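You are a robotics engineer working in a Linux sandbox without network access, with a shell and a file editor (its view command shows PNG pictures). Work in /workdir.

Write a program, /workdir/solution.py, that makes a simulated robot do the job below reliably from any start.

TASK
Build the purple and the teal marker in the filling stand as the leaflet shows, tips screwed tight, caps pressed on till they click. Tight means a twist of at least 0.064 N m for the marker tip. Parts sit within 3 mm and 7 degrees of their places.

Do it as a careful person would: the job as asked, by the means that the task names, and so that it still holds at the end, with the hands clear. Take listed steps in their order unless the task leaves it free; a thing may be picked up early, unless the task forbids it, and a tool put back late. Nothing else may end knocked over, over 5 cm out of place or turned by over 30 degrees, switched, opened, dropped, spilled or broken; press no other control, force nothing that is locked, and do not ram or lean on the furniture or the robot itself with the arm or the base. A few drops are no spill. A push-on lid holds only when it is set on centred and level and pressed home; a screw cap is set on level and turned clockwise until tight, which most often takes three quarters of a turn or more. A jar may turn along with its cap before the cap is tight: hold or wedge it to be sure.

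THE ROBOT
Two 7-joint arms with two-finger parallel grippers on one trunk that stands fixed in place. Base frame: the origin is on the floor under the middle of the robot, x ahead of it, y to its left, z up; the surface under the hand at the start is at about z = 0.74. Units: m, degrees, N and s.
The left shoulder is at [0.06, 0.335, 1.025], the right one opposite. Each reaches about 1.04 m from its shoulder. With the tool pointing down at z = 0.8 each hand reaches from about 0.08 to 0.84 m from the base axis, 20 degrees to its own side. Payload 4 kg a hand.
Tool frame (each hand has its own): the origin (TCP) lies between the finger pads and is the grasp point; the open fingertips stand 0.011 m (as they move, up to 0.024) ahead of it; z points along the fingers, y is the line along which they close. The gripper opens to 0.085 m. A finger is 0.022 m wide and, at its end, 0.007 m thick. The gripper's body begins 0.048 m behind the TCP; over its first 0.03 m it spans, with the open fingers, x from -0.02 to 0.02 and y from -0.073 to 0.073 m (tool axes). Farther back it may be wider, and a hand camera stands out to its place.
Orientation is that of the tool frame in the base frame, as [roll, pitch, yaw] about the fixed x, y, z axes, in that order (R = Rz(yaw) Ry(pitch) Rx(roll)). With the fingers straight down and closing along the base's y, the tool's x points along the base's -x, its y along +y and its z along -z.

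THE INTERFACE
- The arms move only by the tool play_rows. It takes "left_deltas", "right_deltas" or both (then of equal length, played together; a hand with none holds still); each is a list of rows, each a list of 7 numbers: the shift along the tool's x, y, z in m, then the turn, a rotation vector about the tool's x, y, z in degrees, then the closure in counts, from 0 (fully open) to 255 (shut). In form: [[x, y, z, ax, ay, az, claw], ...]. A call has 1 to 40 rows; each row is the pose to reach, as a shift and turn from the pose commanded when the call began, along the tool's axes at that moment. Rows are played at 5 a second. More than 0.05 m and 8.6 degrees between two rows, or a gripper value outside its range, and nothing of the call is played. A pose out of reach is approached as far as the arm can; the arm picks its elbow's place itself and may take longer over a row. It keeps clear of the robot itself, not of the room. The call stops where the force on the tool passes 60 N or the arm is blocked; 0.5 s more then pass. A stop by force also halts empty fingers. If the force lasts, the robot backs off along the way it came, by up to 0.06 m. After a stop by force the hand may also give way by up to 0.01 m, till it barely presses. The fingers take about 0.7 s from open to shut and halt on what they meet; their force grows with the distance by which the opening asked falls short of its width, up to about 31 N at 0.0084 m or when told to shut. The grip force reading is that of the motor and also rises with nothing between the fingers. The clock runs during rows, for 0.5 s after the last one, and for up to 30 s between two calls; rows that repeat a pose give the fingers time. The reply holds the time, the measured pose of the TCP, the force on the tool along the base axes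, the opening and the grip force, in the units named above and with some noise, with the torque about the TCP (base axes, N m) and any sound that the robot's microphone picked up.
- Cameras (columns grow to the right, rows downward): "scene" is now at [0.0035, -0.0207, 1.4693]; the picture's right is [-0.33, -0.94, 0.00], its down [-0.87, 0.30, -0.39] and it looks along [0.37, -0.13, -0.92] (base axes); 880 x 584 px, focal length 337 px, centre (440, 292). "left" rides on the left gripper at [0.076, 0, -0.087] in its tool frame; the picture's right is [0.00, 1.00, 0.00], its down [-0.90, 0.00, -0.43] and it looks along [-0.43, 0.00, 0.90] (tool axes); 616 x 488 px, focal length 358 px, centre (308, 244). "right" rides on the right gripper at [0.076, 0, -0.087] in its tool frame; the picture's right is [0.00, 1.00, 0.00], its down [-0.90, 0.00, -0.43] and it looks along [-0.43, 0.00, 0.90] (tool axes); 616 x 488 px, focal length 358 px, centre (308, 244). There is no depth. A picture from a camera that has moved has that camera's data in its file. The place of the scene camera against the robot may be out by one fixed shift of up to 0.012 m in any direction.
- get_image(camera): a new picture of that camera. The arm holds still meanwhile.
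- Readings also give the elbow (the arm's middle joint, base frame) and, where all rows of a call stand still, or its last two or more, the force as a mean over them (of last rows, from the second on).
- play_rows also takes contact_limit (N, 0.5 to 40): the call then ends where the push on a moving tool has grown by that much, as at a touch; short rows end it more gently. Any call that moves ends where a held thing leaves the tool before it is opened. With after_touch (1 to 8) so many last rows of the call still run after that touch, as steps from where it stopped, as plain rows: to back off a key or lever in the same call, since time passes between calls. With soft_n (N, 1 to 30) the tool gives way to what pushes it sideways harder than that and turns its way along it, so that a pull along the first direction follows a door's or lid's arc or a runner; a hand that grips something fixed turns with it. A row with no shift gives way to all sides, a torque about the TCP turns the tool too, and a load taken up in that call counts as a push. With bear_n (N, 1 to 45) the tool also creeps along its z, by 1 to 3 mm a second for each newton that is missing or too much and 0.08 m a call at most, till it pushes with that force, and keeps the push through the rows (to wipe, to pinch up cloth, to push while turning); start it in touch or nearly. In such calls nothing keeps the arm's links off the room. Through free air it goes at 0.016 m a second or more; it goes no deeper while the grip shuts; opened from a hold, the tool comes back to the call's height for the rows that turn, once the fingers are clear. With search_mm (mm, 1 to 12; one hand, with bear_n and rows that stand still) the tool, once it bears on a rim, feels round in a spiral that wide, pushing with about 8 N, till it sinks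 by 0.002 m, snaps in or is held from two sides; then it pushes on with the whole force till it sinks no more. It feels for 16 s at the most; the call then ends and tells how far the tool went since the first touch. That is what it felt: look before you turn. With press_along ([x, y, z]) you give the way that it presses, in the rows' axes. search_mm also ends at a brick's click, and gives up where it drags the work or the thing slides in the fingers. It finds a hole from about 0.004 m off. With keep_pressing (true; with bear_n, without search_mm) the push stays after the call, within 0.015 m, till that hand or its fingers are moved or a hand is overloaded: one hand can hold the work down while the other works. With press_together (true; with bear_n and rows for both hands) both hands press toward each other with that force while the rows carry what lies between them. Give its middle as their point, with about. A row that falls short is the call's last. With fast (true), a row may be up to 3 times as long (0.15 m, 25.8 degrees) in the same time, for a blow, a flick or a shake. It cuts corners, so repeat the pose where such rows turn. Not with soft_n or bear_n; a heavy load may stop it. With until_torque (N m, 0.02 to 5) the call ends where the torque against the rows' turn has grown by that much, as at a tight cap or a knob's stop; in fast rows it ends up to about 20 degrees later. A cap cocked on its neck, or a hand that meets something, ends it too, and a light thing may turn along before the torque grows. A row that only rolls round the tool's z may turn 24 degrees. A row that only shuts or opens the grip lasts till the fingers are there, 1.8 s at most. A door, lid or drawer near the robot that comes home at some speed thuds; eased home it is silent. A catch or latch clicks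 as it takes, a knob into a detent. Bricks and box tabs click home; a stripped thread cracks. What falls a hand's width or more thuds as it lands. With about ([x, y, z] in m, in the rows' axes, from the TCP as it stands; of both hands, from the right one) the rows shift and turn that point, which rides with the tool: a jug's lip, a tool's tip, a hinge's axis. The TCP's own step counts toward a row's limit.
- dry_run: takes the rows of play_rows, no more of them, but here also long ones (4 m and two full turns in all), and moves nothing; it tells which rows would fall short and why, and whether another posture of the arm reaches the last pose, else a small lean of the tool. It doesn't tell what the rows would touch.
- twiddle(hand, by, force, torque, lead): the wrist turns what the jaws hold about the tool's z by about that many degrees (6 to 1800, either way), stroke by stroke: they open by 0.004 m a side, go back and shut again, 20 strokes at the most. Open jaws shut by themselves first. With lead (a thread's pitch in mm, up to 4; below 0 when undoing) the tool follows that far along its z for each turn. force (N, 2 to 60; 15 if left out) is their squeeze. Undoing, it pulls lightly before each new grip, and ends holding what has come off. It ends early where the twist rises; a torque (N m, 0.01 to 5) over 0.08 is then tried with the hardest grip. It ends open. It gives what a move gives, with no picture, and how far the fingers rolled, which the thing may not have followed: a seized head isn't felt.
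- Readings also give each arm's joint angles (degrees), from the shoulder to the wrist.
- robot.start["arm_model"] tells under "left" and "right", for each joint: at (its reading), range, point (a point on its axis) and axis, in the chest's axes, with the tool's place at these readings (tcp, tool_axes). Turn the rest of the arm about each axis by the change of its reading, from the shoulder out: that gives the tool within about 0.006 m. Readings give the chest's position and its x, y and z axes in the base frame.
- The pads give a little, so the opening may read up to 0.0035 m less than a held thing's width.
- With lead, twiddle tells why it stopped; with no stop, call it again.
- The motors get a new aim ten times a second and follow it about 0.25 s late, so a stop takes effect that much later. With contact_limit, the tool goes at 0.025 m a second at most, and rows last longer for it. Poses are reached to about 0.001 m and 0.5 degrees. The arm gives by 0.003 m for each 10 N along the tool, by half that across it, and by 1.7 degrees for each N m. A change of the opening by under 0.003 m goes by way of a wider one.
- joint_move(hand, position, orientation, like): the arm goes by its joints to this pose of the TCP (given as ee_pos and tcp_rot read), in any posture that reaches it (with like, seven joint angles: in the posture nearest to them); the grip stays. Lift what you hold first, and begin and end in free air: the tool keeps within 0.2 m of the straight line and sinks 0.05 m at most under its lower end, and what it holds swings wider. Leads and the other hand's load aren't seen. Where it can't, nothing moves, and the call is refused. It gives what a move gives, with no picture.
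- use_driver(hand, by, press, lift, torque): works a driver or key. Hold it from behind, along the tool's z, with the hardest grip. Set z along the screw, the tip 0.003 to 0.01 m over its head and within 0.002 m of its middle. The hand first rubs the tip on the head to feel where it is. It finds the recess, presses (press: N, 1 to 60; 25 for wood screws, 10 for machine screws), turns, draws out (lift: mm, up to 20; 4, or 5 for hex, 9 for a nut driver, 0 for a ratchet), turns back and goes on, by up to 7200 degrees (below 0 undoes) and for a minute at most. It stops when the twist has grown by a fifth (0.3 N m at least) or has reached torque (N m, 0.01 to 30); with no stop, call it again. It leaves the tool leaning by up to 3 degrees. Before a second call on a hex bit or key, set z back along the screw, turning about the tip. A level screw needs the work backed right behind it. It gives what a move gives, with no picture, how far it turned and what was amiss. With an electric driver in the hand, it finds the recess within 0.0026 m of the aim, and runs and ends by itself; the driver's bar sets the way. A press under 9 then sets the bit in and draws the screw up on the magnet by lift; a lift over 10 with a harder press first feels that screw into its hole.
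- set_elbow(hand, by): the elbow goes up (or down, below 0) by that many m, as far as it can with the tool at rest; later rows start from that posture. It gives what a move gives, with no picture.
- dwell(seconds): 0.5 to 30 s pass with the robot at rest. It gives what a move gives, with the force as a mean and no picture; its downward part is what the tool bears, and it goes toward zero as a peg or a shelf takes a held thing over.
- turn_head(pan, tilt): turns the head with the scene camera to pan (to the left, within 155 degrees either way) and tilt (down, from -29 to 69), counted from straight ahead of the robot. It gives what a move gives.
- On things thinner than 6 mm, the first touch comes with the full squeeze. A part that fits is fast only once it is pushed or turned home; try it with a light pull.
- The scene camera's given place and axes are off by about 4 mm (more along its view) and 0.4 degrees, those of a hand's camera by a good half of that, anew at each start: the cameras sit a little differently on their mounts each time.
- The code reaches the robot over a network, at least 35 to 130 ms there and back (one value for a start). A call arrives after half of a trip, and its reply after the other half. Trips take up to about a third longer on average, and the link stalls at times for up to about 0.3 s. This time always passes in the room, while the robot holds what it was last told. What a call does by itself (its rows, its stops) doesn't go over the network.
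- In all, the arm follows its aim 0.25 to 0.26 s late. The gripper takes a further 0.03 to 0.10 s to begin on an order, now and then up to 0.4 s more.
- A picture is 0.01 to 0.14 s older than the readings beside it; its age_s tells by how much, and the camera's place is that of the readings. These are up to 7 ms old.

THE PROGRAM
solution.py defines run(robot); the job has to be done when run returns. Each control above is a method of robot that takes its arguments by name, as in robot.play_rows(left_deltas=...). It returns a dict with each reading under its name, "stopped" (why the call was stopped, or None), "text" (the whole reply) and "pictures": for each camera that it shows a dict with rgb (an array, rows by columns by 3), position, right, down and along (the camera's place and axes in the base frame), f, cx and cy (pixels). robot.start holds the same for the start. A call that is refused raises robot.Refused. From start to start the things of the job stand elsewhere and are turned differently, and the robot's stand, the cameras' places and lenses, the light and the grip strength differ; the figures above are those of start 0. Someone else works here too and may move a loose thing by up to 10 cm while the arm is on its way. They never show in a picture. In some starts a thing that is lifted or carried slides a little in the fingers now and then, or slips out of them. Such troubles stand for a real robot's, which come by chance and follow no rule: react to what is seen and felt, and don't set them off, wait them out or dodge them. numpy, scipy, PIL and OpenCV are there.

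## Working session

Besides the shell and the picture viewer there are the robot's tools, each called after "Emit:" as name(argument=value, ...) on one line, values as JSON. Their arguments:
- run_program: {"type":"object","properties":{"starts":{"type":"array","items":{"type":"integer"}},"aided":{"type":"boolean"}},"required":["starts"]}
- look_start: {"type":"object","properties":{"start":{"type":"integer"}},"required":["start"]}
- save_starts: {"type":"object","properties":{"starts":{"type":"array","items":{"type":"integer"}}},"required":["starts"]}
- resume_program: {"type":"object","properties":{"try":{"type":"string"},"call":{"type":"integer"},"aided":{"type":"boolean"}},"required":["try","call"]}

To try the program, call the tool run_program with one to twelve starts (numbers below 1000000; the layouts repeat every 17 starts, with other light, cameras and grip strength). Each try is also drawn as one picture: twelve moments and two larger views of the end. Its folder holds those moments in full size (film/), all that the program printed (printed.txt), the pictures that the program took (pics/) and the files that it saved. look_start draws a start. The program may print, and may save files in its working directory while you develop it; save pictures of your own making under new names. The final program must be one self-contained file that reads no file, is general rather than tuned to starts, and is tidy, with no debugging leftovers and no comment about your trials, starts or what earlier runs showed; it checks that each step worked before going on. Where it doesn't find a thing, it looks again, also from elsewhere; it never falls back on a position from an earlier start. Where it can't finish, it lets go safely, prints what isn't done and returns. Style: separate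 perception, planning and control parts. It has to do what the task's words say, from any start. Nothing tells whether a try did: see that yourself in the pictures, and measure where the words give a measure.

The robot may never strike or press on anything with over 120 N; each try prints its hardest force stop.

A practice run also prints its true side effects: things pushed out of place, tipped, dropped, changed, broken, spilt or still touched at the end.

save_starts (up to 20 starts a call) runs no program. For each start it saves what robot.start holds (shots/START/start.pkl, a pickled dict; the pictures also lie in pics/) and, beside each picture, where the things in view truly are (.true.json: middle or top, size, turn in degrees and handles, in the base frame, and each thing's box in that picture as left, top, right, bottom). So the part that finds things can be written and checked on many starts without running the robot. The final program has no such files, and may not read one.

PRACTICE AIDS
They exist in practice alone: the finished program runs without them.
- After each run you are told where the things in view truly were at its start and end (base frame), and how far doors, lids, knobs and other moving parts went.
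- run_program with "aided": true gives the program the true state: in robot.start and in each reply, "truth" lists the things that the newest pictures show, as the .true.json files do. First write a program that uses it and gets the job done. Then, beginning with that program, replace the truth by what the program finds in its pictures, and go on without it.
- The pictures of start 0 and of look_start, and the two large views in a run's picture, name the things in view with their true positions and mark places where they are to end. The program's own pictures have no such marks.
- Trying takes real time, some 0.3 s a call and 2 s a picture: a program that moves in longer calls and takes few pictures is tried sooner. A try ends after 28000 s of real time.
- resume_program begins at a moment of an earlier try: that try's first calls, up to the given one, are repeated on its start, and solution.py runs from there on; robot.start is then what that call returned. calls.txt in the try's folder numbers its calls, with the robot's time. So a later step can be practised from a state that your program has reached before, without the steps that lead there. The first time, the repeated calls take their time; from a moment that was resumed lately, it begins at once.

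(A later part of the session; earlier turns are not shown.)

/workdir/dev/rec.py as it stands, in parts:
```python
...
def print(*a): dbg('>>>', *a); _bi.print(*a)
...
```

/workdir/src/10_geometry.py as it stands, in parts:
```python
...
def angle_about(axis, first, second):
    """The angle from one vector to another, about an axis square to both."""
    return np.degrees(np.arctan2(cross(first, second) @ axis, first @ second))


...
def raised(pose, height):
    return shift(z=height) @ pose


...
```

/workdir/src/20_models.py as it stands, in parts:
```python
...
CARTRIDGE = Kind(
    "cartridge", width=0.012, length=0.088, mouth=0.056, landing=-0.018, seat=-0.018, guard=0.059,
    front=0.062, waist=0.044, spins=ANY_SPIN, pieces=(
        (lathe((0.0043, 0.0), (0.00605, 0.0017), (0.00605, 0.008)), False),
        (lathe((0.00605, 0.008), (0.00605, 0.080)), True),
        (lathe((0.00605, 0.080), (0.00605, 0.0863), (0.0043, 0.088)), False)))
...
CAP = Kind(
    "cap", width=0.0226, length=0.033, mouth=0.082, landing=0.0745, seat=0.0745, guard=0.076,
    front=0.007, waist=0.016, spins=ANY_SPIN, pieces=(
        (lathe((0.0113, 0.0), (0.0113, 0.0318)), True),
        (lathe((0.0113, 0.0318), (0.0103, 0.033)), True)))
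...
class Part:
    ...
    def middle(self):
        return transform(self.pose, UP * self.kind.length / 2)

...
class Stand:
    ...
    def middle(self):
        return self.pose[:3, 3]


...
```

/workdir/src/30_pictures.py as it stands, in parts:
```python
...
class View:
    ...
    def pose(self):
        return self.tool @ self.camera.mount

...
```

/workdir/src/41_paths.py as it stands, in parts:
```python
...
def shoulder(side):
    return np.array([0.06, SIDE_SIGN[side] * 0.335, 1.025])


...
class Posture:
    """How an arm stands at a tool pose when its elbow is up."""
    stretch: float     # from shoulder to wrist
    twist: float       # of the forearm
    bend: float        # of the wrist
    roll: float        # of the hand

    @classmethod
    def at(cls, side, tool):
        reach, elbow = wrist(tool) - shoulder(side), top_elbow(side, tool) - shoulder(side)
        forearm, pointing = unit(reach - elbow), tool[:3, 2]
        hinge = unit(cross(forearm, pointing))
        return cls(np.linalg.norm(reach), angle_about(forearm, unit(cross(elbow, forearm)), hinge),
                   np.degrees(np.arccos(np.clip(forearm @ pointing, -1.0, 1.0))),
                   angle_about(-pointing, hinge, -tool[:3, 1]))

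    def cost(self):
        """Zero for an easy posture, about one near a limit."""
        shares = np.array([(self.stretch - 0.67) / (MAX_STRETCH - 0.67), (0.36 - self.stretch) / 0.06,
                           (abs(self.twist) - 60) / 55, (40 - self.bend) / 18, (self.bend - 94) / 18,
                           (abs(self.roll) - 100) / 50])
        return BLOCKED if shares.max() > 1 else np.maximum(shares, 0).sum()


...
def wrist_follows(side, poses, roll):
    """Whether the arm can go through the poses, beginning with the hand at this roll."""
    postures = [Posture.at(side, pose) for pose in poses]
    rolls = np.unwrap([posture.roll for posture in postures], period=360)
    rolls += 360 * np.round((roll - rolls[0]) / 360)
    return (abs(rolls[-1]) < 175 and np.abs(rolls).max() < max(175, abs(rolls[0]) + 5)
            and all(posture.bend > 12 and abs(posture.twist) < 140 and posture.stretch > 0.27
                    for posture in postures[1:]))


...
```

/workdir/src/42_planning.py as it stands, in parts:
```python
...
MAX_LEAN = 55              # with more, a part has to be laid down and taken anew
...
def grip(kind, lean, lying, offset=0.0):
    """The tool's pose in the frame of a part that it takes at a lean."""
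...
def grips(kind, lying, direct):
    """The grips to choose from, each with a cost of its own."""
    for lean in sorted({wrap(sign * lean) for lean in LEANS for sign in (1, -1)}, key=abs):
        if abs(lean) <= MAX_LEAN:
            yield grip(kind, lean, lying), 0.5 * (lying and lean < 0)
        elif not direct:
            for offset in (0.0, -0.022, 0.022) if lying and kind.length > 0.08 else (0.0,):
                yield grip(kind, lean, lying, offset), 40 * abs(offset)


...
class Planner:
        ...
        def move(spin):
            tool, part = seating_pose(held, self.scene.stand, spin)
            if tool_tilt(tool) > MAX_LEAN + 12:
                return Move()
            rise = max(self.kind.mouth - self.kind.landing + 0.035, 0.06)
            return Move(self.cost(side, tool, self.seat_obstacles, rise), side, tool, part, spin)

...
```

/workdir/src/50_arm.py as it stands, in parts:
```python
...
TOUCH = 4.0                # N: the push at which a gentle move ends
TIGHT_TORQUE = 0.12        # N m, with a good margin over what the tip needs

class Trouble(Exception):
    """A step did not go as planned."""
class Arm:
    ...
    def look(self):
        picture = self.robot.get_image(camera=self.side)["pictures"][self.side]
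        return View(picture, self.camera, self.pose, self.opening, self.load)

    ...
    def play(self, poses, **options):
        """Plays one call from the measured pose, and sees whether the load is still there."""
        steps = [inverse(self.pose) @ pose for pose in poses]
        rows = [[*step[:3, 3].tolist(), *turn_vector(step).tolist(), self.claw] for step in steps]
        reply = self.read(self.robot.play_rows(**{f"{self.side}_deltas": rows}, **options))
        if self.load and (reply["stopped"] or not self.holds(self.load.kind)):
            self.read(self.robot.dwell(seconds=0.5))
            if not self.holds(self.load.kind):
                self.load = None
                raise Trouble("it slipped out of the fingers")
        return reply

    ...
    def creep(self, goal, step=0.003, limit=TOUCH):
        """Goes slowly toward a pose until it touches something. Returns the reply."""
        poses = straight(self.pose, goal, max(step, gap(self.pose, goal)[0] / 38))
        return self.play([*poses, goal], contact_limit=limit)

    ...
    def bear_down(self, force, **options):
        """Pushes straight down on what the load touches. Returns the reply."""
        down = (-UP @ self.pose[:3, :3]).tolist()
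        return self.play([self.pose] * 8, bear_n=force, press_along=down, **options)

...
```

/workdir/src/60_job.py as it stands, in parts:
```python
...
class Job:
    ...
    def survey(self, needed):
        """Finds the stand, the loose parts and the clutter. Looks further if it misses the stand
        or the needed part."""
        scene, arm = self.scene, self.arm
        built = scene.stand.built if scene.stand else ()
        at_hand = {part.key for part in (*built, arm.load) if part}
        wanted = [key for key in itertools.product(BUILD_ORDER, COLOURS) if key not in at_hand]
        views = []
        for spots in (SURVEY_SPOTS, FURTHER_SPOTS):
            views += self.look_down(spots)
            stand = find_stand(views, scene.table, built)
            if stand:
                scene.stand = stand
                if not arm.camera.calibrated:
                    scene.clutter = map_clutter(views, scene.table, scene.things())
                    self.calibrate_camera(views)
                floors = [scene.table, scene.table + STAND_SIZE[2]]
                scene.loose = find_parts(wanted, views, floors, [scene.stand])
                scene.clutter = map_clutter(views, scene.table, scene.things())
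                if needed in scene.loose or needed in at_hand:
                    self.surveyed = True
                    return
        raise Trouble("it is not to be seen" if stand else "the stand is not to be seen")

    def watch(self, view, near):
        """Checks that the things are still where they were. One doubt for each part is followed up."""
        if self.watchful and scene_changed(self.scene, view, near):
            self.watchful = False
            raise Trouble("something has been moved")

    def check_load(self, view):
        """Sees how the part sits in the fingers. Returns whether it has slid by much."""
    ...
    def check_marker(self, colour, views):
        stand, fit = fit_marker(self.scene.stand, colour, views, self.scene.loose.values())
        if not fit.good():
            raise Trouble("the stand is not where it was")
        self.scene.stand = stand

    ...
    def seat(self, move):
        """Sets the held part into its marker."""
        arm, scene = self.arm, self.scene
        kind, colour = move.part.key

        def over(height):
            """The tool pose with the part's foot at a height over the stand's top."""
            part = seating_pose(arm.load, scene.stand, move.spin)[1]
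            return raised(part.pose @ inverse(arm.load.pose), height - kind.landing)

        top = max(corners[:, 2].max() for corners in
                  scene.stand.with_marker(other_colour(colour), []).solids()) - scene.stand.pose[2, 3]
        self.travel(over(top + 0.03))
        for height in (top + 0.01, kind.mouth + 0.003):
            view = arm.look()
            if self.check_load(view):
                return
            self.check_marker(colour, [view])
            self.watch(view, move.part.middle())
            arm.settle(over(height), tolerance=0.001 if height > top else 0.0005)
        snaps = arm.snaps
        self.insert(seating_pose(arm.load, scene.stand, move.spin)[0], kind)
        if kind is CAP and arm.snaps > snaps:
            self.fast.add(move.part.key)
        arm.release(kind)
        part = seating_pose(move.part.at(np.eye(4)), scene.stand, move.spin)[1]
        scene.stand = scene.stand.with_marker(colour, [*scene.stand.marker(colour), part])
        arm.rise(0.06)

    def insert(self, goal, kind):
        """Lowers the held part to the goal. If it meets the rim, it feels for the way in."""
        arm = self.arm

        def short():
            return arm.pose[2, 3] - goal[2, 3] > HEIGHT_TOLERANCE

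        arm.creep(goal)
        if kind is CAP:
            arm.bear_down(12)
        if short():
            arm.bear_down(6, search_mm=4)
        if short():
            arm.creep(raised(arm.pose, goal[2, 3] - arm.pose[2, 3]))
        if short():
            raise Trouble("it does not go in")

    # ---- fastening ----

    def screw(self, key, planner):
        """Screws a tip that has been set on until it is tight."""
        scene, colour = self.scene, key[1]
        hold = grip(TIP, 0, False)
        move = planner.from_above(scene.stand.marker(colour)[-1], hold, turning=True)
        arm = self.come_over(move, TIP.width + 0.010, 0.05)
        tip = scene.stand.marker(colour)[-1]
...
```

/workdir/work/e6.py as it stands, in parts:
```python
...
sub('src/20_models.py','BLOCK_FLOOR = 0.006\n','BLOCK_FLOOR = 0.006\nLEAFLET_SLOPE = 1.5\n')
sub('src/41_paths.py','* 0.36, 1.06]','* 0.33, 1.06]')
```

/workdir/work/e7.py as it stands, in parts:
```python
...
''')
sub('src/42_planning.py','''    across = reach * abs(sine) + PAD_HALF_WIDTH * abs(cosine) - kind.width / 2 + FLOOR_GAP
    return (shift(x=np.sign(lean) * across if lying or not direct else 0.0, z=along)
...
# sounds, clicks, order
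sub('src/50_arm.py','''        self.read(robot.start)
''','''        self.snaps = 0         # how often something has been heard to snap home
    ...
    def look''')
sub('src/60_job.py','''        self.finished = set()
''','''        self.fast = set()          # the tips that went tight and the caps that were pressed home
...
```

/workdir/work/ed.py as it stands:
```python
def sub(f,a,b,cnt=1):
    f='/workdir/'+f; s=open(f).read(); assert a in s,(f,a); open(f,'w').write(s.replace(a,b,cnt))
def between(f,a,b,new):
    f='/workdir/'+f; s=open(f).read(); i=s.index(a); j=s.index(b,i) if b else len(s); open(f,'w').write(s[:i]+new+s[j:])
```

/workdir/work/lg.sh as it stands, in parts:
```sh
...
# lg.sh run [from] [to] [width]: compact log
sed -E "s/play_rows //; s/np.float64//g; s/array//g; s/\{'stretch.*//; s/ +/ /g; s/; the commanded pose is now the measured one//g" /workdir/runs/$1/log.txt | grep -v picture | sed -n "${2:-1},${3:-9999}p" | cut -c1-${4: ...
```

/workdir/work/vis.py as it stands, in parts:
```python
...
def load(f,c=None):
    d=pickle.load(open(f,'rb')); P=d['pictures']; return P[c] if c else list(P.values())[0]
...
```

```bash
cd /workdir; for r in 015_start0 015_start1; do awk '/^-- insert goal/{p=1} p{print} /^-- inserted/{p=0}' runs/$r/log.txt | sed -E "s/play_rows //; s/np.float64//g; s/array//g; s/ J \[.*E \[[^]]*\]//; s/ +/ /g; s/; the commanded pose is now the measured one//g; s/'press_along': \[[^]]*\]//" | cut -c1-330; echo; done
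```

```text
-- insert goal [370.4 79.1 807.4] off [-0.2 0.5 32.9]
 #62 t=120.5 r 12 {'contact_limit': 4.0} [0.3712, 0.079, 0.8349] [179.4, 54.1, 177.7] F [-0.3, 0.6, -0.6] w 0.0203 stopped in row 4 (right hand): the force on the tool changed by as much as was asked; the commanded pose now lies on the row's line, as far along as the tool got ["stopped in row 4 (right hand): the force on the too
 #63 dwell t=121.5 r 0 {'seconds': 0.5} [0.371, 0.0794, 0.8349] [179.9, 54.2, 178.0] F [0.1, -2.8, 0.2] w 0.0203 
 #64 t=140.9 r 8 {'bear_n': 6, , 'search_mm': 4} [0.3672, 0.0712, 0.8075] [179.6, 54.7, -179.1] F [1.8, 0.0, 8.5] w 0.0203 ['the right tool went since the first touch: [-0.004, -0.008, -0.0003]', 'the right forearm leant on something, up to 15 N']
-- inserted off [-3.2 -7.9 0.1]
-- insert goal [464.6 55.8 806.7] off [ 0.8 0.4 32.9]
 #98 t=213.0 l 12 {'contact_limit': 4.0} [0.4662, 0.0568, 0.8344] [180.0, -53.3, 91.6] F [-0.7, 1.3, 1.1] w 0.0209 stopped in row 4 (left hand): the force on the tool changed by as much as was asked; the commanded pose now lies on the row's line, as far along as the tool got ["stopped in row 4 (left hand): the force on the tool 
 #99 dwell t=214.0 l 0 {'seconds': 0.5} [0.4659, 0.0563, 0.8347] [179.8, -53.5, 91.8] F [0.3, 3.1, 2.1] w 0.0209 
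 #100 t=220.9 l 8 {'bear_n': 6, , 'search_mm': 4} [0.4649, 0.0587, 0.8123] [-179.4, -52.4, 90.9] F [0.8, 0.6, -0.2] w 0.0209 stopped in row 8 (left hand): it sank and bears again, or is held from two sides ['the left tool went since the first touch: [-0.0008, 0.0024, -0.0226]', 'stopped in row 8 (left hand): it sank and bears ag
 #101 dwell t=222.0 l 0 {'seconds': 0.5} [0.4649, 0.0588, 0.8124] [-179.4, -52.3, 90.9] F [0.0, -0.7, -2.9] w 0.0209 
 #102 t=223.1 l 3 {'contact_limit': 4.0} [0.4651, 0.0587, 0.8116] [-179.4, -52.3, 90.9] F [0.6, -1.2, -3.1] w 0.0209 stopped in row 3 (left hand): the force on the tool changed by as much as was asked; the commanded pose now lies on the row's line, as far along as the tool got ["stopped in row 3 (left hand): the force on the too
 #103 dwell t=224.1 l 0 {'seconds': 0.5} [0.4651, 0.0587, 0.8117] [-179.4, -52.3, 90.9] F [0.8, -0.4, -3.6] w 0.0209 
-- inserted off [0.5 2.9 5. ]
-- insert goal [464.9 56. 806.8] off [ 0.1 0.2 33.1]
 #125 t=274.1 l 13 {'contact_limit': 4.0} [0.4644, 0.0563, 0.8075] [180.0, -55.0, 91.4] F [0.5, 0.0, 0.0] w 0.0209 
-- inserted off [-0.5 0.3 0.7]
-- insert goal [461.6 72.2 862.9] off [ 0. 0.3 61.1]
 #147 t=309.6 l 22 {'contact_limit': 4.0} [0.4614, 0.0725, 0.9211] [-180.0, -14.0, 31.8] F [-0.3, 0.7, 0.4] w 0.0121 stopped in row 3 (left hand): the force on the tool changed by as much as was asked; the commanded pose now lies on the row's line, as far along as the tool got ["stopped in row 3 (left hand): the force on the too
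 #148 dwell t=310.7 l 0 {'seconds': 0.5} [0.4607, 0.0727, 0.9215] [-180.0, -14.0, 31.8] F [0.5, 0.5, 0.7] w 0.0121 
 #149 t=317.6 l 8 {'bear_n': 6, , 'search_mm': 4} [0.4605, 0.0721, 0.8589] [179.9, -13.1, 31.8] F [0.3, 0.0, -0.2] w 0.0121 stopped in row 8 (left hand): it sank and bears again, or is held from two sides ['the left tool went since the first touch: [-0.0009, -0.0003, -0.0623]', 'stopped in row 8 (left hand): it sank and bears ag
 #150 dwell t=318.7 l 0 {'seconds': 0.5} [0.4605, 0.0721, 0.8589] [179.9, -13.1, 31.8] F [-0.3, 0.5, -0.2] w 0.0121 
-- inserted off [-1.1 -0.1 -4. ]
-- insert goal [382.2 70.7 862.8] off [-0.7 0.3 61.2]
 #175 t=358.7 l 22 {'contact_limit': 4.0} [0.3828, 0.0706, 0.8629] [-179.7, -12.9, 31.5] F [-1.8, -0.7, 0.7] w 0.0119 
-- inserted off [ 0.6 -0.1 0.1]
-- insert goal [382.3 71.3 860.6] off [0.6 0.5 7.4]
 #199 t=395.1 l 4 {'contact_limit': 4.0} [0.3825, 0.0714, 0.8604] [-179.8, -11.5, 31.6] F [0.5, -1.2, 0.0] w 0.0232 
-- inserted off [ 0.2 0.1 -0.2]
-- insert goal [464.3 79. 860.6] off [-0.1 -0.2 6.8]
 #230 t=529.0 l 4 {'contact_limit': 4.0} [0.4644, 0.0805, 0.8609] [180.0, -24.5, -88.8] F [0.4, 0.5, -0.4] w 0.0229 
-- inserted off [0.1 1.5 0.3]
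-- insert goal [461.1 74. 884.9] off [-0.2 0. 10.2]
 #265 t=664.6 l 5 {'contact_limit': 4.0} [0.4616, 0.0734, 0.8863] [179.9, -12.0, 10.2] F [0.8, 0.4, 0.3] w 0.0226 
 #266 t=666.7 l 8 {'bear_n': 12, } [0.4625, 0.0734, 0.8848] [179.8, -11.8, 10.1] F [-3.1, -0.1, 11.8] w 0.0226 ['heard: snap']
-- inserted off [ 1.4 -0.6 -0.1]
-- insert goal [384. 85.4 884.8] off [ 0.2 -0.2 10.6]
 #287 t=698.3 l 5 {'contact_limit': 4.0} [0.384, 0.0857, 0.8857] [-179.8, -24.5, -94.8] F [-0.8, -0.1, 2.6] w 0.0228 ['heard: snap']
 #288 t=700.5 l 8 {'bear_n': 12, } [0.3842, 0.0856, 0.8855] [-179.9, -24.6, -94.8] F [-1.8, 0.7, 12.3] w 0.0228 
-- inserted off [0.2 0.2 0.7]

-- insert goal [497.3 90.9 807.1] off [ 0.2 0.2 33.2]
 #39 t=86.0 r 13 {'contact_limit': 4.0} [0.4978, 0.0912, 0.8333] [-179.8, -55.6, 95.7] F [0.1, -0.7, -0.7] w 0.0207 stopped in row 5 (right hand): the force on the tool changed by as much as was asked; the commanded pose now lies on the row's line, as far along as the tool got ["stopped in row 5 (right hand): the force on the to
 #40 dwell t=87.0 r 0 {'seconds': 0.5} [0.4977, 0.0905, 0.8339] [-179.9, -55.7, 95.7] F [-0.4, 0.5, -0.1] w 0.0207 
 #41 t=94.9 r 8 {'bear_n': 6, , 'search_mm': 4} [0.4965, 0.0901, 0.8066] [179.3, -56.1, 96.3] F [0.1, -1.1, 0.9] w 0.0207 stopped in row 8 (right hand): it sank and bears again, or is held from two sides ['the right tool went since the first touch: [-0.0012, -0.0011, 0.0]', 'stopped in row 8 (right hand): it sank and bears again
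 #42 dwell t=96.0 r 0 {'seconds': 0.5} [0.4964, 0.0901, 0.8066] [179.2, -56.1, 96.3] F [0.1, -0.3, -0.1] w 0.0207 
-- inserted off [-0.9 -0.8 -0.5]
-- insert goal [398.3 100.5 806.1] off [ 0.2 -0.1 32.2]
 #65 t=137.0 r 12 {'contact_limit': 4.0} [0.3987, 0.1002, 0.8068] [-179.6, 55.0, -174.4] F [0.2, 0.3, 0.8] w 0.0207 
-- inserted off [ 0.4 -0.3 0.7]
-- insert goal [413.5 102.5 862.6] off [ 0.1 0.1 61.9]
 #87 t=175.7 r 22 {'contact_limit': 4.0} [0.4129, 0.1024, 0.8614] [-179.8, -11.6, -24.7] F [0.3, -0.5, -0.2] w 0.0121 
-- inserted off [-0.6 -0.1 -1.2]
-- insert goal [493.4 110.4 863.2] off [-0.2 0. 66.7]
 #152 t=298.7 r 24 {'contact_limit': 4.0} [0.4927, 0.1104, 0.8635] [179.9, -23.4, -25.8] F [-0.2, -0.4, -0.3] w 0.0116 
-- inserted off [-0.7 0. 0.3]
-- insert goal [415.6 101.5 857.8] off [ 0.2 -0.3 5.7]
 #177 t=337.9 r 3 {'contact_limit': 4.0} [0.4162, 0.1017, 0.8617] [-179.9, 0.0, -39.4] F [-0.3, 0.0, -0.1] w 0.0237 stopped in row 3 (right hand): the force on the tool changed by as much as was asked; the commanded pose now lies on the row's line, as far along as the tool got ["stopped in row 3 (right hand): the force on the to
 #178 dwell t=338.9 r 0 {'seconds': 0.5} [0.4163, 0.1016, 0.8617] [-179.9, 0.0, -39.4] F [-0.1, -0.1, -0.4] w 0.0237 
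 #179 t=356.1 r 8 {'bear_n': 6, , 'search_mm': 4} [0.4118, 0.1027, 0.8573] [179.9, -0.5, -42.5] F [0.8, -1.3, 6.3] w 0.0232 ['the right tool went since the first touch: [-0.0046, 0.0004, -0.0042]']
-- inserted off [-3.8 1.2 -0.5]
-- insert goal [503.9 93.9 857.5] off [-0.2 0.4 7. ]
 #243 t=548.2 r 4 {'contact_limit': 4.0} [0.5038, 0.0936, 0.8569] [179.2, -56.1, 125.8] F [0.0, -0.8, 0.1] w 0.0235 
-- inserted off [-0.1 -0.3 -0.6]
-- insert goal [412.5 103. 881.9] off [-0.3 -0.1 10.2]
 #277 t=693.3 r 5 {'contact_limit': 4.0} [0.4124, 0.103, 0.8826] [-179.7, -11.1, -26.8] F [0.1, 0.3, 1.5] w 0.0221 
 #278 t=695.5 r 8 {'bear_n': 12, } [0.4132, 0.1034, 0.8816] [-179.7, -11.3, -26.8] F [-1.1, -0.8, 11.7] w 0.0221 ['heard: snap']
-- inserted off [ 0.7 0.4 -0.3]
-- insert goal [490.8 108.3 884.6] off [ 0. 0.4 10.7]
 #320 t=760.0 r 5 {'contact_limit': 4.0} [0.4917, 0.1084, 0.8861] [179.9, -23.6, -27.4] F [-0.2, 0.6, 2.7] w 0.0223 
 #321 t=762.2 r 8 {'bear_n': 12, } [0.492, 0.1091, 0.8851] [179.9, -23.6, -27.5] F [-1.8, -1.0, 11.6] w 0.0223 ['heard: snap']
-- inserted off [1.2 0.8 0.5]
```

```bash
cd /workdir; grep -E "^  #(5[3-9]|6[0-7]) " runs/015_start0/log.txt | sed -E "s/play_rows //; s/'press_along': \[[^]]*\]//" | cut -c1-260; grep -l "leant\|bumped\|touch" runs/*/log.txt; grep -ho "'the [a-z]* [a-z ]* \(leant\|struck\|hit\|bumped\)[^']*'" runs/*/log.txt | sort | uniq -c; ls runs/015_start0 runs/015_start0/film; grep -n "^ *6[2-5]\b" runs/015_start0/calls.txt | cut -c1-200
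```

```text
  #53 t=105.6 r 7  [0.4996, -0.1505, 0.807] [-179.8, -35.3, 135.3] F [0.5, -0.3, -1.1] w 0.0203 J [-2, 55, -14, 79, -17, 70, 136] E [0.41, -0.35, 1.27]  
  #54 t=112.3 r 27  [0.3692, 0.0797, 0.8666] [180.0, 54.8, 178.2] F [0.3, -0.9, -0.3] w 0.0203 J [95, 44, 19, 112, 71, 44, 35] E [0.04, -0.04, 1.33]  
  #55 picture right
  #56 t=114.2 r 2  [0.3702, 0.0779, 0.8465] [179.7, 54.5, 178.0] F [-0.3, -0.8, -0.2] w 0.0203 J [93, 47, 17, 113, 74, 44, 30] E [0.05, -0.02, 1.31]  
  #57 t=115.2 r 2  [0.3705, 0.079, 0.8488] [179.7, 54.6, 177.9] F [0.3, 0.4, -0.3] w 0.0203 J [93, 46, 16, 112, 74, 44, 30] E [0.05, -0.02, 1.31]  
  #58 t=116.1 r 2  [0.3707, 0.0789, 0.8467] [-179.5, 54.4, 178.6] F [-1.0, -0.9, 0.5] w 0.0203 J [93, 47, 16, 112, 74, 44, 31] E [0.05, -0.02, 1.31]  
  #59 picture right
  #60 t=118.1 r 2  [0.37, 0.0784, 0.841] [-179.7, 53.9, 178.5] F [-1.3, 0.2, -1.2] w 0.0203 J [93, 47, 16, 112, 74, 44, 30] E [0.05, -0.02, 1.31]  
  #61 t=119.0 r 2  [0.3702, 0.0796, 0.8403] [179.5, 54.1, 177.8] F [0.0, -1.0, -0.8] w 0.0203 J [93, 47, 16, 112, 74, 44, 29] E [0.05, -0.02, 1.31]  
  #62 t=120.5 r 12 {'contact_limit': 4.0} [0.3712, 0.079, 0.8349] [179.4, 54.1, 177.7] F [-0.3, 0.6, -0.6] w 0.0203 J [93, 48, 16, 112, 75, 43, 28] E [0.05, -0.01, 1.3] stopped in row 4 (right hand): the force on the tool changed by as much as was asked; the c
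  #63 dwell t=121.5 r 0 {'seconds': 0.5} [0.371, 0.0794, 0.8349] [179.9, 54.2, 178.0] F [0.1, -2.8, 0.2] w 0.0203 J [93, 48, 16, 112, 75, 44, 29] E [0.05, -0.02, 1.3]  
  #64 t=140.9 r 8 {'bear_n': 6, , 'search_mm': 4} [0.3672, 0.0712, 0.8075] [179.6, 54.7, -179.1] F [1.8, 0.0, 8.5] w 0.0203 J [93, 51, 16, 116, 85, 42, 17] E [0.05, -0.0, 1.28]  ['the right tool went since the first touch: [-0.004, -0.008, -0.0003]', 'the righ
  #65 t=142.7 r 3  [0.3673, 0.0711, 0.8076] [179.6, 54.8, -179.0] F [0.5, 0.1, 1.2] w 0.0351 J [93, 51, 16, 116, 85, 42, 17] E [0.05, -0.0, 1.28]  
  #66 t=144.8 r 8  [0.366, 0.0717, 0.8636] [179.5, 53.8, -178.8] F [-0.3, -0.7, -0.4] w 0.0351 J [92, 42, 14, 117, 79, 44, 29] E [0.06, -0.05, 1.33]  
  #67 t=150.8 r 27  [0.3861, 0.0898, 0.8831] [179.8, 0.0, 96.5] F [0.0, -0.1, -0.1] w 0.0853 J [50, 39, -4, 82, 3, 59, 42] E [0.23, -0.13, 1.35]  
runs/013_start1/log.txt
runs/014_start1/log.txt
runs/015_start0/log.txt
runs/015_start1/log.txt
      1 'the right forearm leant on something, up to 15 N'
      1 'the right upper arm leant on something, up to 11 N'
      1 'the right upper arm leant on something, up to 13 N'
      2 'the right upper arm leant on something, up to 14 N'
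      1 'the right upper arm leant on something, up to 26 N'
      1 'the right upper arm leant on something, up to 28 N'
      1 'the right upper arm leant on something, up to 29 N'
      1 'the right upper arm leant on something, up to 36 N'
      1 'the right upper arm leant on something, up to 5 N'
      1 'the right upper arm leant on something, up to 55 N'
      1 'the right upper arm leant on something, up to 79 N'
      1 'the right upper arm leant on something, up to 8 N'
      1 'the right upper arm leant on something, up to 83 N'
      1 'the right upper arm leant on something, up to 87 N'
runs/015_start0:
calls.txt
caught.pkl
film
film.png
log.pkl
log.txt
pics
printed.txt
solution.py

runs/015_start0/film:
00_0s.png
01_26s.png
02_62s.png
03_86s.png
04_112s.png
05_160s.png
06_192s.png
07_251s.png
08_318s.png
09_393s.png
10_603s.png
11_716s.png
62:62 120.5 s play_rows
63:63 121.5 s dwell
64:64 140.9 s play_rows
65:65 142.7 s play_rows
```

```bash
cd /workdir; grep -c "leant" runs/*/log.txt | grep -v ":0"; grep "leant" runs/015_start1/log.txt | cut -c1-300; python - <<'E'
import pickle
S=pickle.load(open('/workdir/shots/0/start.pkl','rb'))
import pprint
print(S.keys())
m=S['arm_model']; print(type(m)); pprint.pprint(m['right'] if 'right' in m else m, width=200, compact=True)
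E
```

```text
runs/013_start1/log.txt:14
runs/015_start0/log.txt:1
dict_keys(['stopped', 'text', 'time', 'left_ee_pos', 'left_tcp_rot', 'left_contact_force', 'left_moment', 'left_opening', 'left_gripper_force', 'left_joint angles', 'left_elbow', 'right_ee_pos', 'right_tcp_rot', 'right_contact_force', 'right_moment', 'right_opening', 'right_gripper_force', 'right_joint angles', 'right_elbow', 'chest position', 'chest axes', 'head pan, tilt', 'pictures', 'arm_model'])
<class 'dict'>
{'at': [-9.38, 30.05, -46.52, 76.27, 21.49, 82.55, 144.07],
 'axis': [[0.0, 0.0, 1.0], [0.163, 0.9866, 0.0], [-0.4941, 0.0816, -0.8656], [-0.5076, 0.7812, 0.3634], [-0.8029, -0.5819, 0.1293], [-0.5868, 0.8097, 0.0001], [-0.0002, -0.0003, 1.0]],
 'point': [[0.06, -0.33, -0.1284], [0.0591, -0.3353, 0.0], [0.162, -0.3588, 0.1821], [0.2628, -0.371, 0.3665], [0.4269, -0.2447, 0.3419], [0.5118, -0.1829, 0.3282], [0.5118, -0.1827, 0.1607]],
 'range': [[-175.0, 175.0], [-126.0, 126.0], [-175.0, 175.0], [2.0, 145.0], [-175.0, 175.0], [-117.0, 117.0], [-175.0, 175.0]],
 'slides': [False, False, False, False, False, False, False],
 'tcp': [0.5118, -0.1827, 0.0187],
 'tool_axes': [[-1.0, 0.0, -0.0002], [0.0, 1.0, 0.0003], [0.0002, 0.0003, -1.0]]}
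```

View /workdir/runs/015_start0/film/04_112s.png

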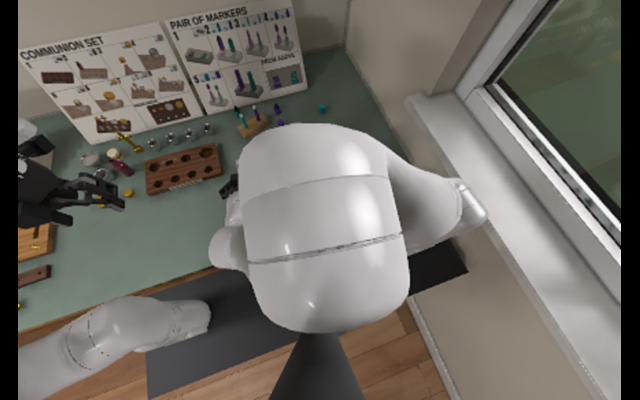

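```bash
cd /workdir/work; cat p1.py; python p1.py 2>&1 | tail -40
```

```text
from lib import *
import json,time,sys,pickle
# planner dry test on true layouts (no clutter except leaflet)
for s in range(17):
    T={}
    for c in ('scene','left','right'):
        j=json.load(open(f'../shots/{s}/pics/000_{c}.true.json'))
        for t in (j if isinstance(j,list) else j.get('things',j)): T[(t['name'],tuple(t['centre']))]=t
    T=list(T.values())
    if s==0: print(T[0])
    st=[t for t in T if t['name']=='filling stand'][0]
    stand=Stand(shift(st['centre'][0],st['centre'][1],0.778)@turn(z=st['yaw']))
    loose={}
    for k in BUILD_ORDER:
        for t,c in zip([t for t in T if t['name']==NAMES[k.name]],COLOURS):
            p=list(resting_parts(k,c,0.74,t['yaw']+90))[1 if k is BARREL else 0]
            loose[(k,c)]=p.at(shift(*(np.array(t['centre'])-p.middle())[:2])@p.pose)
    H=np.zeros(GRID,np.float32); H[round((0.83-0.15)/CELL):]=0.6
    sc=Scene(0.74,H,stand,loose); side='right'; out=[]; t0=time.time()
    for k in BUILD_ORDER:
        for c in COLOURS:
            if (k,c) not in loose: out.append('?'); continue
            for _ in range(3):
                pl=Planner(sc,(k,c),side); m=pl.taking(loose[(k,c)])
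                if m.tool is None or m.cost>=BLOCKED: out.append(k.name[:3]+' FAIL'); break
                side=m.side; held=m.part.at(inverse(m.tool)@m.part.pose); m2=pl.onward(side,held); h=held.pose
                out.append('%s %s%.0f %.1f%s'%(k.name[:3],side[0],np.degrees(np.arctan2(h[0,2],-h[2,2])),m.cost,'>' if m2.spin is None else ''))
                if m2.spin is None: loose[(k,c)]=m2.part
                else:
                    del loose[(k,c)]; sc.stand=sc.stand.with_marker(c,[*sc.stand.marker(c),sc.stand.seat(k,c)])
                    if k is TIP:
                        m3=Planner(sc,(k,c),side).from_above(sc.stand.marker(c)[-1],grip(TIP,0,False),True); side=m3.side; out.append('scr %s %.1f'%(side[0],m3.cost))
                    break
    print(s,'%.0fs'%(time.time()-t0),' | '.join(out))
{'name': 'filling stand', 'centre': [0.428, 0.077, 0.759], 'size': [0.15, 0.075, 0.038], 'yaw': 178.0, 'tilt': 0, 'foot_top_z': [0.74, 0.778], 'box': [520, 0, 616, 151]}
0 1s bar l55 9.6 | bar l90 8.6> | bar l-45 2.4 | car l12 0.1 | car l12 0.1 | tip l24 0.4 | scr l 0.0 | tip l12 0.3 | scr l 0.7 | cap l12 0.1 | cap l24 1.5
1 1s bar r-55 3.9 | bar r55 2.3 | car r12 0.1 | car r24 0.4 | tip r0 0.0 | scr r 0.0 | tip r-12 0.1 | scr r 0.7 | cap r12 0.1 | cap r24 0.4
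2 1s bar r90 12.5> | bar l-55 3.7 | bar l90 7.9> | bar l-55 1.9 | car l12 0.1 | car l12 0.1 | tip l24 0.4 | scr l 0.0 | tip l12 0.1 | scr l 0.7 | cap l24 1.0 | cap l12 0.1
3 1s bar r90 8.1> | bar r55 1.4 | bar r90 7.6> | bar r55 1.4 | car r24 0.4 | car r24 0.4 | tip r-12 0.1 | scr r 0.0 | tip r0 0.0 | scr r 0.7 | cap r35 0.8 | cap r0 0.0
4 1s bar r90 9.1> | bar r-55 2.3 | bar r-110 12.5> | bar l55 4.5 | car l12 0.1 | car l12 0.1 | tip l24 1.2 | scr l 0.0 | tip l12 0.1 | scr l 0.8 | cap l0 0.0 | cap l24 0.4
5 1s bar r90 16.9> | bar r55 3.7 | bar r90 10.5> | bar l-55 4.0 | car l12 0.1 | car l12 0.1 | tip l0 0.0 | scr l 0.0 | tip l0 0.0 | scr l 0.7 | cap l24 0.4 | cap l12 0.1
6 1s bar r90 10.9> | bar r-55 2.8 | bar r90 10.5> | bar r55 2.0 | car r24 0.4 | car r24 0.4 | tip r12 0.1 | scr r 0.0 | tip r-35 1.0 | scr r 0.7 | cap r0 0.0 | cap r0 0.0
7 1s bar l-55 3.6 | bar l90 10.0> | bar r55 3.6 | car r12 0.1 | car r24 0.4 | tip r12 0.1 | scr r 0.6 | tip r0 0.0 | scr r 0.7 | cap r12 0.1 | cap r-12 0.1
8 1s bar r70 10.4> | bar l-55 3.7 | bar l90 7.9> | bar l-55 1.9 | car l12 0.1 | car l12 0.1 | tip l12 0.4 | scr l 0.0 | tip l0 0.0 | scr l 0.7 | cap l24 0.4 | cap l0 0.0
9 1s bar r-110 9.5> | bar r55 1.7 | bar r70 9.3> | bar l-55 3.1 | car l0 0.0 | car l0 0.0 | tip l12 0.4 | scr l 0.0 | tip l12 0.1 | scr l 0.7 | cap l24 1.0 | cap l12 0.1
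10 1s bar r90 10.0> | bar r55 1.7 | bar r90 9.7> | bar l55 3.1 | car l12 0.1 | car l12 0.1 | tip l12 0.1 | scr l 0.0 | tip l12 0.2 | scr l 0.7 | cap l-12 0.1 | cap l35 1.3
11 1s bar r110 10.0> | bar r55 1.5 | bar r110 10.6> | bar l-55 3.3 | car l12 0.1 | car l12 0.1 | tip l12 0.1 | scr l 0.0 | tip r0 1.5 | scr r 0.7 | cap r0 0.0 | cap r45 2.0
12 1s bar r90 10.2> | bar r-55 2.5 | bar r90 10.4> | bar l-55 3.7 | car l12 0.1 | car l12 0.1 | tip l24 0.5 | scr l 0.0 | tip l24 0.4 | scr l 0.7 | cap l12 0.1 | cap l24 0.6
13 1s bar r90 12.2> | bar r-55 2.8 | bar r90 12.0> | bar r-55 2.7 | car r24 0.4 | car r24 0.4 | tip r0 0.0 | scr r 0.0 | tip r0 0.0 | scr r 0.7 | cap r0 0.0 | cap r0 0.0
14 1s bar l-55 8.6 | bar l90 7.8> | bar l-55 1.8 | car l12 0.1 | car l12 0.1 | tip l24 0.5 | scr l 0.0 | tip l0 0.0 | scr l 0.7 | cap l-12 0.2 | cap l24 0.5
15 1s bar r55 14.8> | bar l-55 4.7 | bar l90 10.7> | bar l-55 3.0 | car l0 0.0 | car l0 0.0 | tip l-35 0.8 | scr l 0.0 | tip l0 0.1 | scr l 0.7 | cap l24 0.5 | cap l12 0.2
16 1s bar r90 8.0> | bar r55 1.8 | bar r55 7.1> | bar r0 0.0 | car r12 0.1 | car r12 0.2 | tip r12 0.1 | scr r 0.0 | tip r0 0.0 | scr r 0.7 | cap l-24 1.9 | cap l24 1.1
```

```bash
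cd /workdir/work; python - <<'E'
from ed import *
sub('src/41_paths.py','''    roll: float        # of the hand
''','''    roll: float        # of the hand
    room: float        # between the forearm's ends and the mast of the head
''')
sub('src/41_paths.py','''                   angle_about(-pointing, hinge, -tool[:3, 1]))
''','''                   angle_about(-pointing, hinge, -tool[:3, 1]),
                   min(np.linalg.norm((shoulder(side) + end)[:2]) for end in (elbow, reach)))
''')
sub('src/41_paths.py','''(abs(self.roll) - 100) / 50])''','''(abs(self.roll) - 100) / 50, (0.22 - self.room) / 0.06])''')
sub('src/41_paths.py','''posture.stretch > 0.27
                    for posture''','''posture.stretch > 0.27
                    and posture.room > 0.12 for posture''')
# cartridge: avoid end-on views
sub('src/42_planning.py','''        if abs(lean) <= MAX_LEAN:
            yield grip(kind, lean, lying), 0.5 * (lying and lean < 0)''','''        if abs(lean) <= MAX_LEAN:
            end_on = kind is CARTRIDGE and 20 < lean < 50     # the camera could not tell its tilt
            yield grip(kind, lean, lying), 0.5 * (lying and lean < 0) + 3 * end_on''')
between('src/60_job.py','    def insert(self','    # ---- fastening','''    def insert(self, goal, kind):
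        """Lowers the held part to the goal. If it stands on the rim, it feels for the way in."""
        arm = self.arm

        def outside():
            return arm.pose[2, 3] - goal[2, 3] > (kind.mouth - kind.landing) / 2

        arm.creep(goal, step=0.0025, limit=FIRM_TOUCH)
        if outside():
            arm.bear_down(6, search_mm=4)
        if outside():
            arm.creep(raised(arm.pose, goal[2, 3] - arm.pose[2, 3]), step=0.0025, limit=FIRM_TOUCH)
        if outside():
            raise Trouble("it does not go in")
        if kind is CAP:
            arm.bear_down(SNAP_FORCE)

''')
sub('src/50_arm.py','''TIGHT_TORQUE''','''FIRM_TOUCH = 10.0          # N: enough for a chamfer to guide a part in
SNAP_FORCE = 12.0          # N
TIGHT_TORQUE''')
sub('src/60_job.py','''        for height in (top + 0.01, kind.mouth + 0.003):
            view = arm.look()
            if self.check_load(view):
                return
            self.check_marker(colour, [view])
            self.watch(view, move.part.middle())''','''        views = []
        for height in (top + 0.01, kind.mouth + 0.003):
            views.append(arm.look())
            if self.check_load(views[-1]):
                return
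            self.check_marker(colour, views)
            self.watch(views[-1], move.part.middle())''')
E
python p1.py 2>&1 | tail -17 | sed -E 's/ \| scr [lr] [0-9.]+//g'; cd ..; work/build.sh dev/rec.py dev/hooks.py
```

```text
0 1s bar l55 9.6 | bar l90 8.6> | bar l-45 2.4 | car l12 0.1 | car l12 0.1 | tip l24 0.4 | tip l12 0.3 | cap l12 0.1 | cap l24 1.5
1 1s bar r-55 3.9 | bar r55 2.3 | car r12 0.1 | car r12 0.6 | tip r0 0.0 | tip r-12 0.1 | cap r12 0.1 | cap r24 0.4
2 1s bar r90 12.5> | bar l-55 3.7 | bar l90 7.9> | bar l-55 1.9 | car l12 0.1 | car l12 0.1 | tip l24 0.4 | tip l12 0.1 | cap l24 1.0 | cap l12 0.1
3 1s bar r90 8.1> | bar r55 1.4 | bar r90 7.6> | bar r55 1.4 | car r12 0.9 | car r-35 0.9 | tip r-12 0.1 | tip r0 0.0 | cap r35 0.8 | cap r0 0.0
4 1s bar r90 9.7> | bar r-55 2.8 | bar r-110 13.1> | bar l55 5.1 | car l12 0.1 | car l12 0.1 | tip l24 1.2 | tip l12 0.1 | cap l0 0.0 | cap l24 0.4
5 1s bar r90 16.9> | bar r55 3.7 | bar r90 10.5> | bar l-55 4.0 | car l12 0.1 | car l12 0.1 | tip l0 0.0 | tip l0 0.0 | cap l24 0.4 | cap l12 0.1
6 1s bar r90 10.9> | bar r-55 2.8 | bar r90 10.5> | bar r55 2.0 | car r-35 0.9 | car r-35 1.1 | tip r12 0.1 | tip r-35 1.0 | cap r0 0.0 | cap r0 0.0
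7 1s bar l-55 3.6 | bar l90 10.0> | bar r55 3.6 | car r12 0.1 | car r12 0.6 | tip r12 0.1 | tip r0 0.0 | cap r12 0.1 | cap r-12 0.1
8 1s bar r70 10.4> | bar l-55 3.7 | bar l90 7.9> | bar l-55 1.9 | car l12 0.1 | car l12 0.1 | tip l12 0.4 | tip l0 0.0 | cap l24 0.4 | cap l0 0.0
9 1s bar r70 11.5> | bar l-55 3.2 | bar l90 7.8> | bar l-55 1.8 | car l0 0.0 | car l0 0.0 | tip l12 0.4 | tip l12 0.1 | cap l24 1.0 | cap l12 0.1
10 1s bar r90 11.6> | bar l-55 3.2 | bar r90 9.7> | bar l55 3.1 | car l12 0.1 | car l12 0.1 | tip l12 0.1 | tip l12 0.2 | cap l-12 0.1 | cap l35 1.3
11 1s bar r110 10.0> | bar r55 1.5 | bar r110 10.7> | bar l-55 3.4 | car l12 0.1 | car l12 0.1 | tip l12 0.1 | tip r0 1.5 | cap r0 0.0 | cap r45 2.1
12 1s bar r90 10.2> | bar r-55 2.5 | bar r90 10.4> | bar l-55 3.7 | car l12 0.1 | car l12 0.1 | tip l24 0.5 | tip l24 0.4 | cap l12 0.1 | cap l24 0.6
13 1s bar r90 12.2> | bar r-55 2.8 | bar r90 12.0> | bar r-55 2.7 | car r12 0.5 | car r-35 0.9 | tip r0 0.0 | tip r0 0.0 | cap r0 0.0 | cap r0 0.0
14 1s bar l-55 8.6 | bar l90 7.8> | bar l-55 1.8 | car l12 0.1 | car l12 0.1 | tip l24 0.5 | tip l0 0.0 | cap l-12 0.2 | cap l24 0.5
15 1s bar r55 14.8> | bar l-55 4.7 | bar l90 11.7> | bar l-55 4.0 | car l0 0.0 | car l0 0.0 | tip l-35 0.8 | tip l0 0.1 | cap l24 0.5 | cap l12 0.2
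16 1s bar r90 8.0> | bar r55 1.8 | bar r55 7.1> | bar r0 0.0 | car r12 0.1 | car r12 0.2 | tip r12 0.1 | tip r0 0.0 | cap l-24 1.9 | cap l24 1.1
1961 solution.py
```

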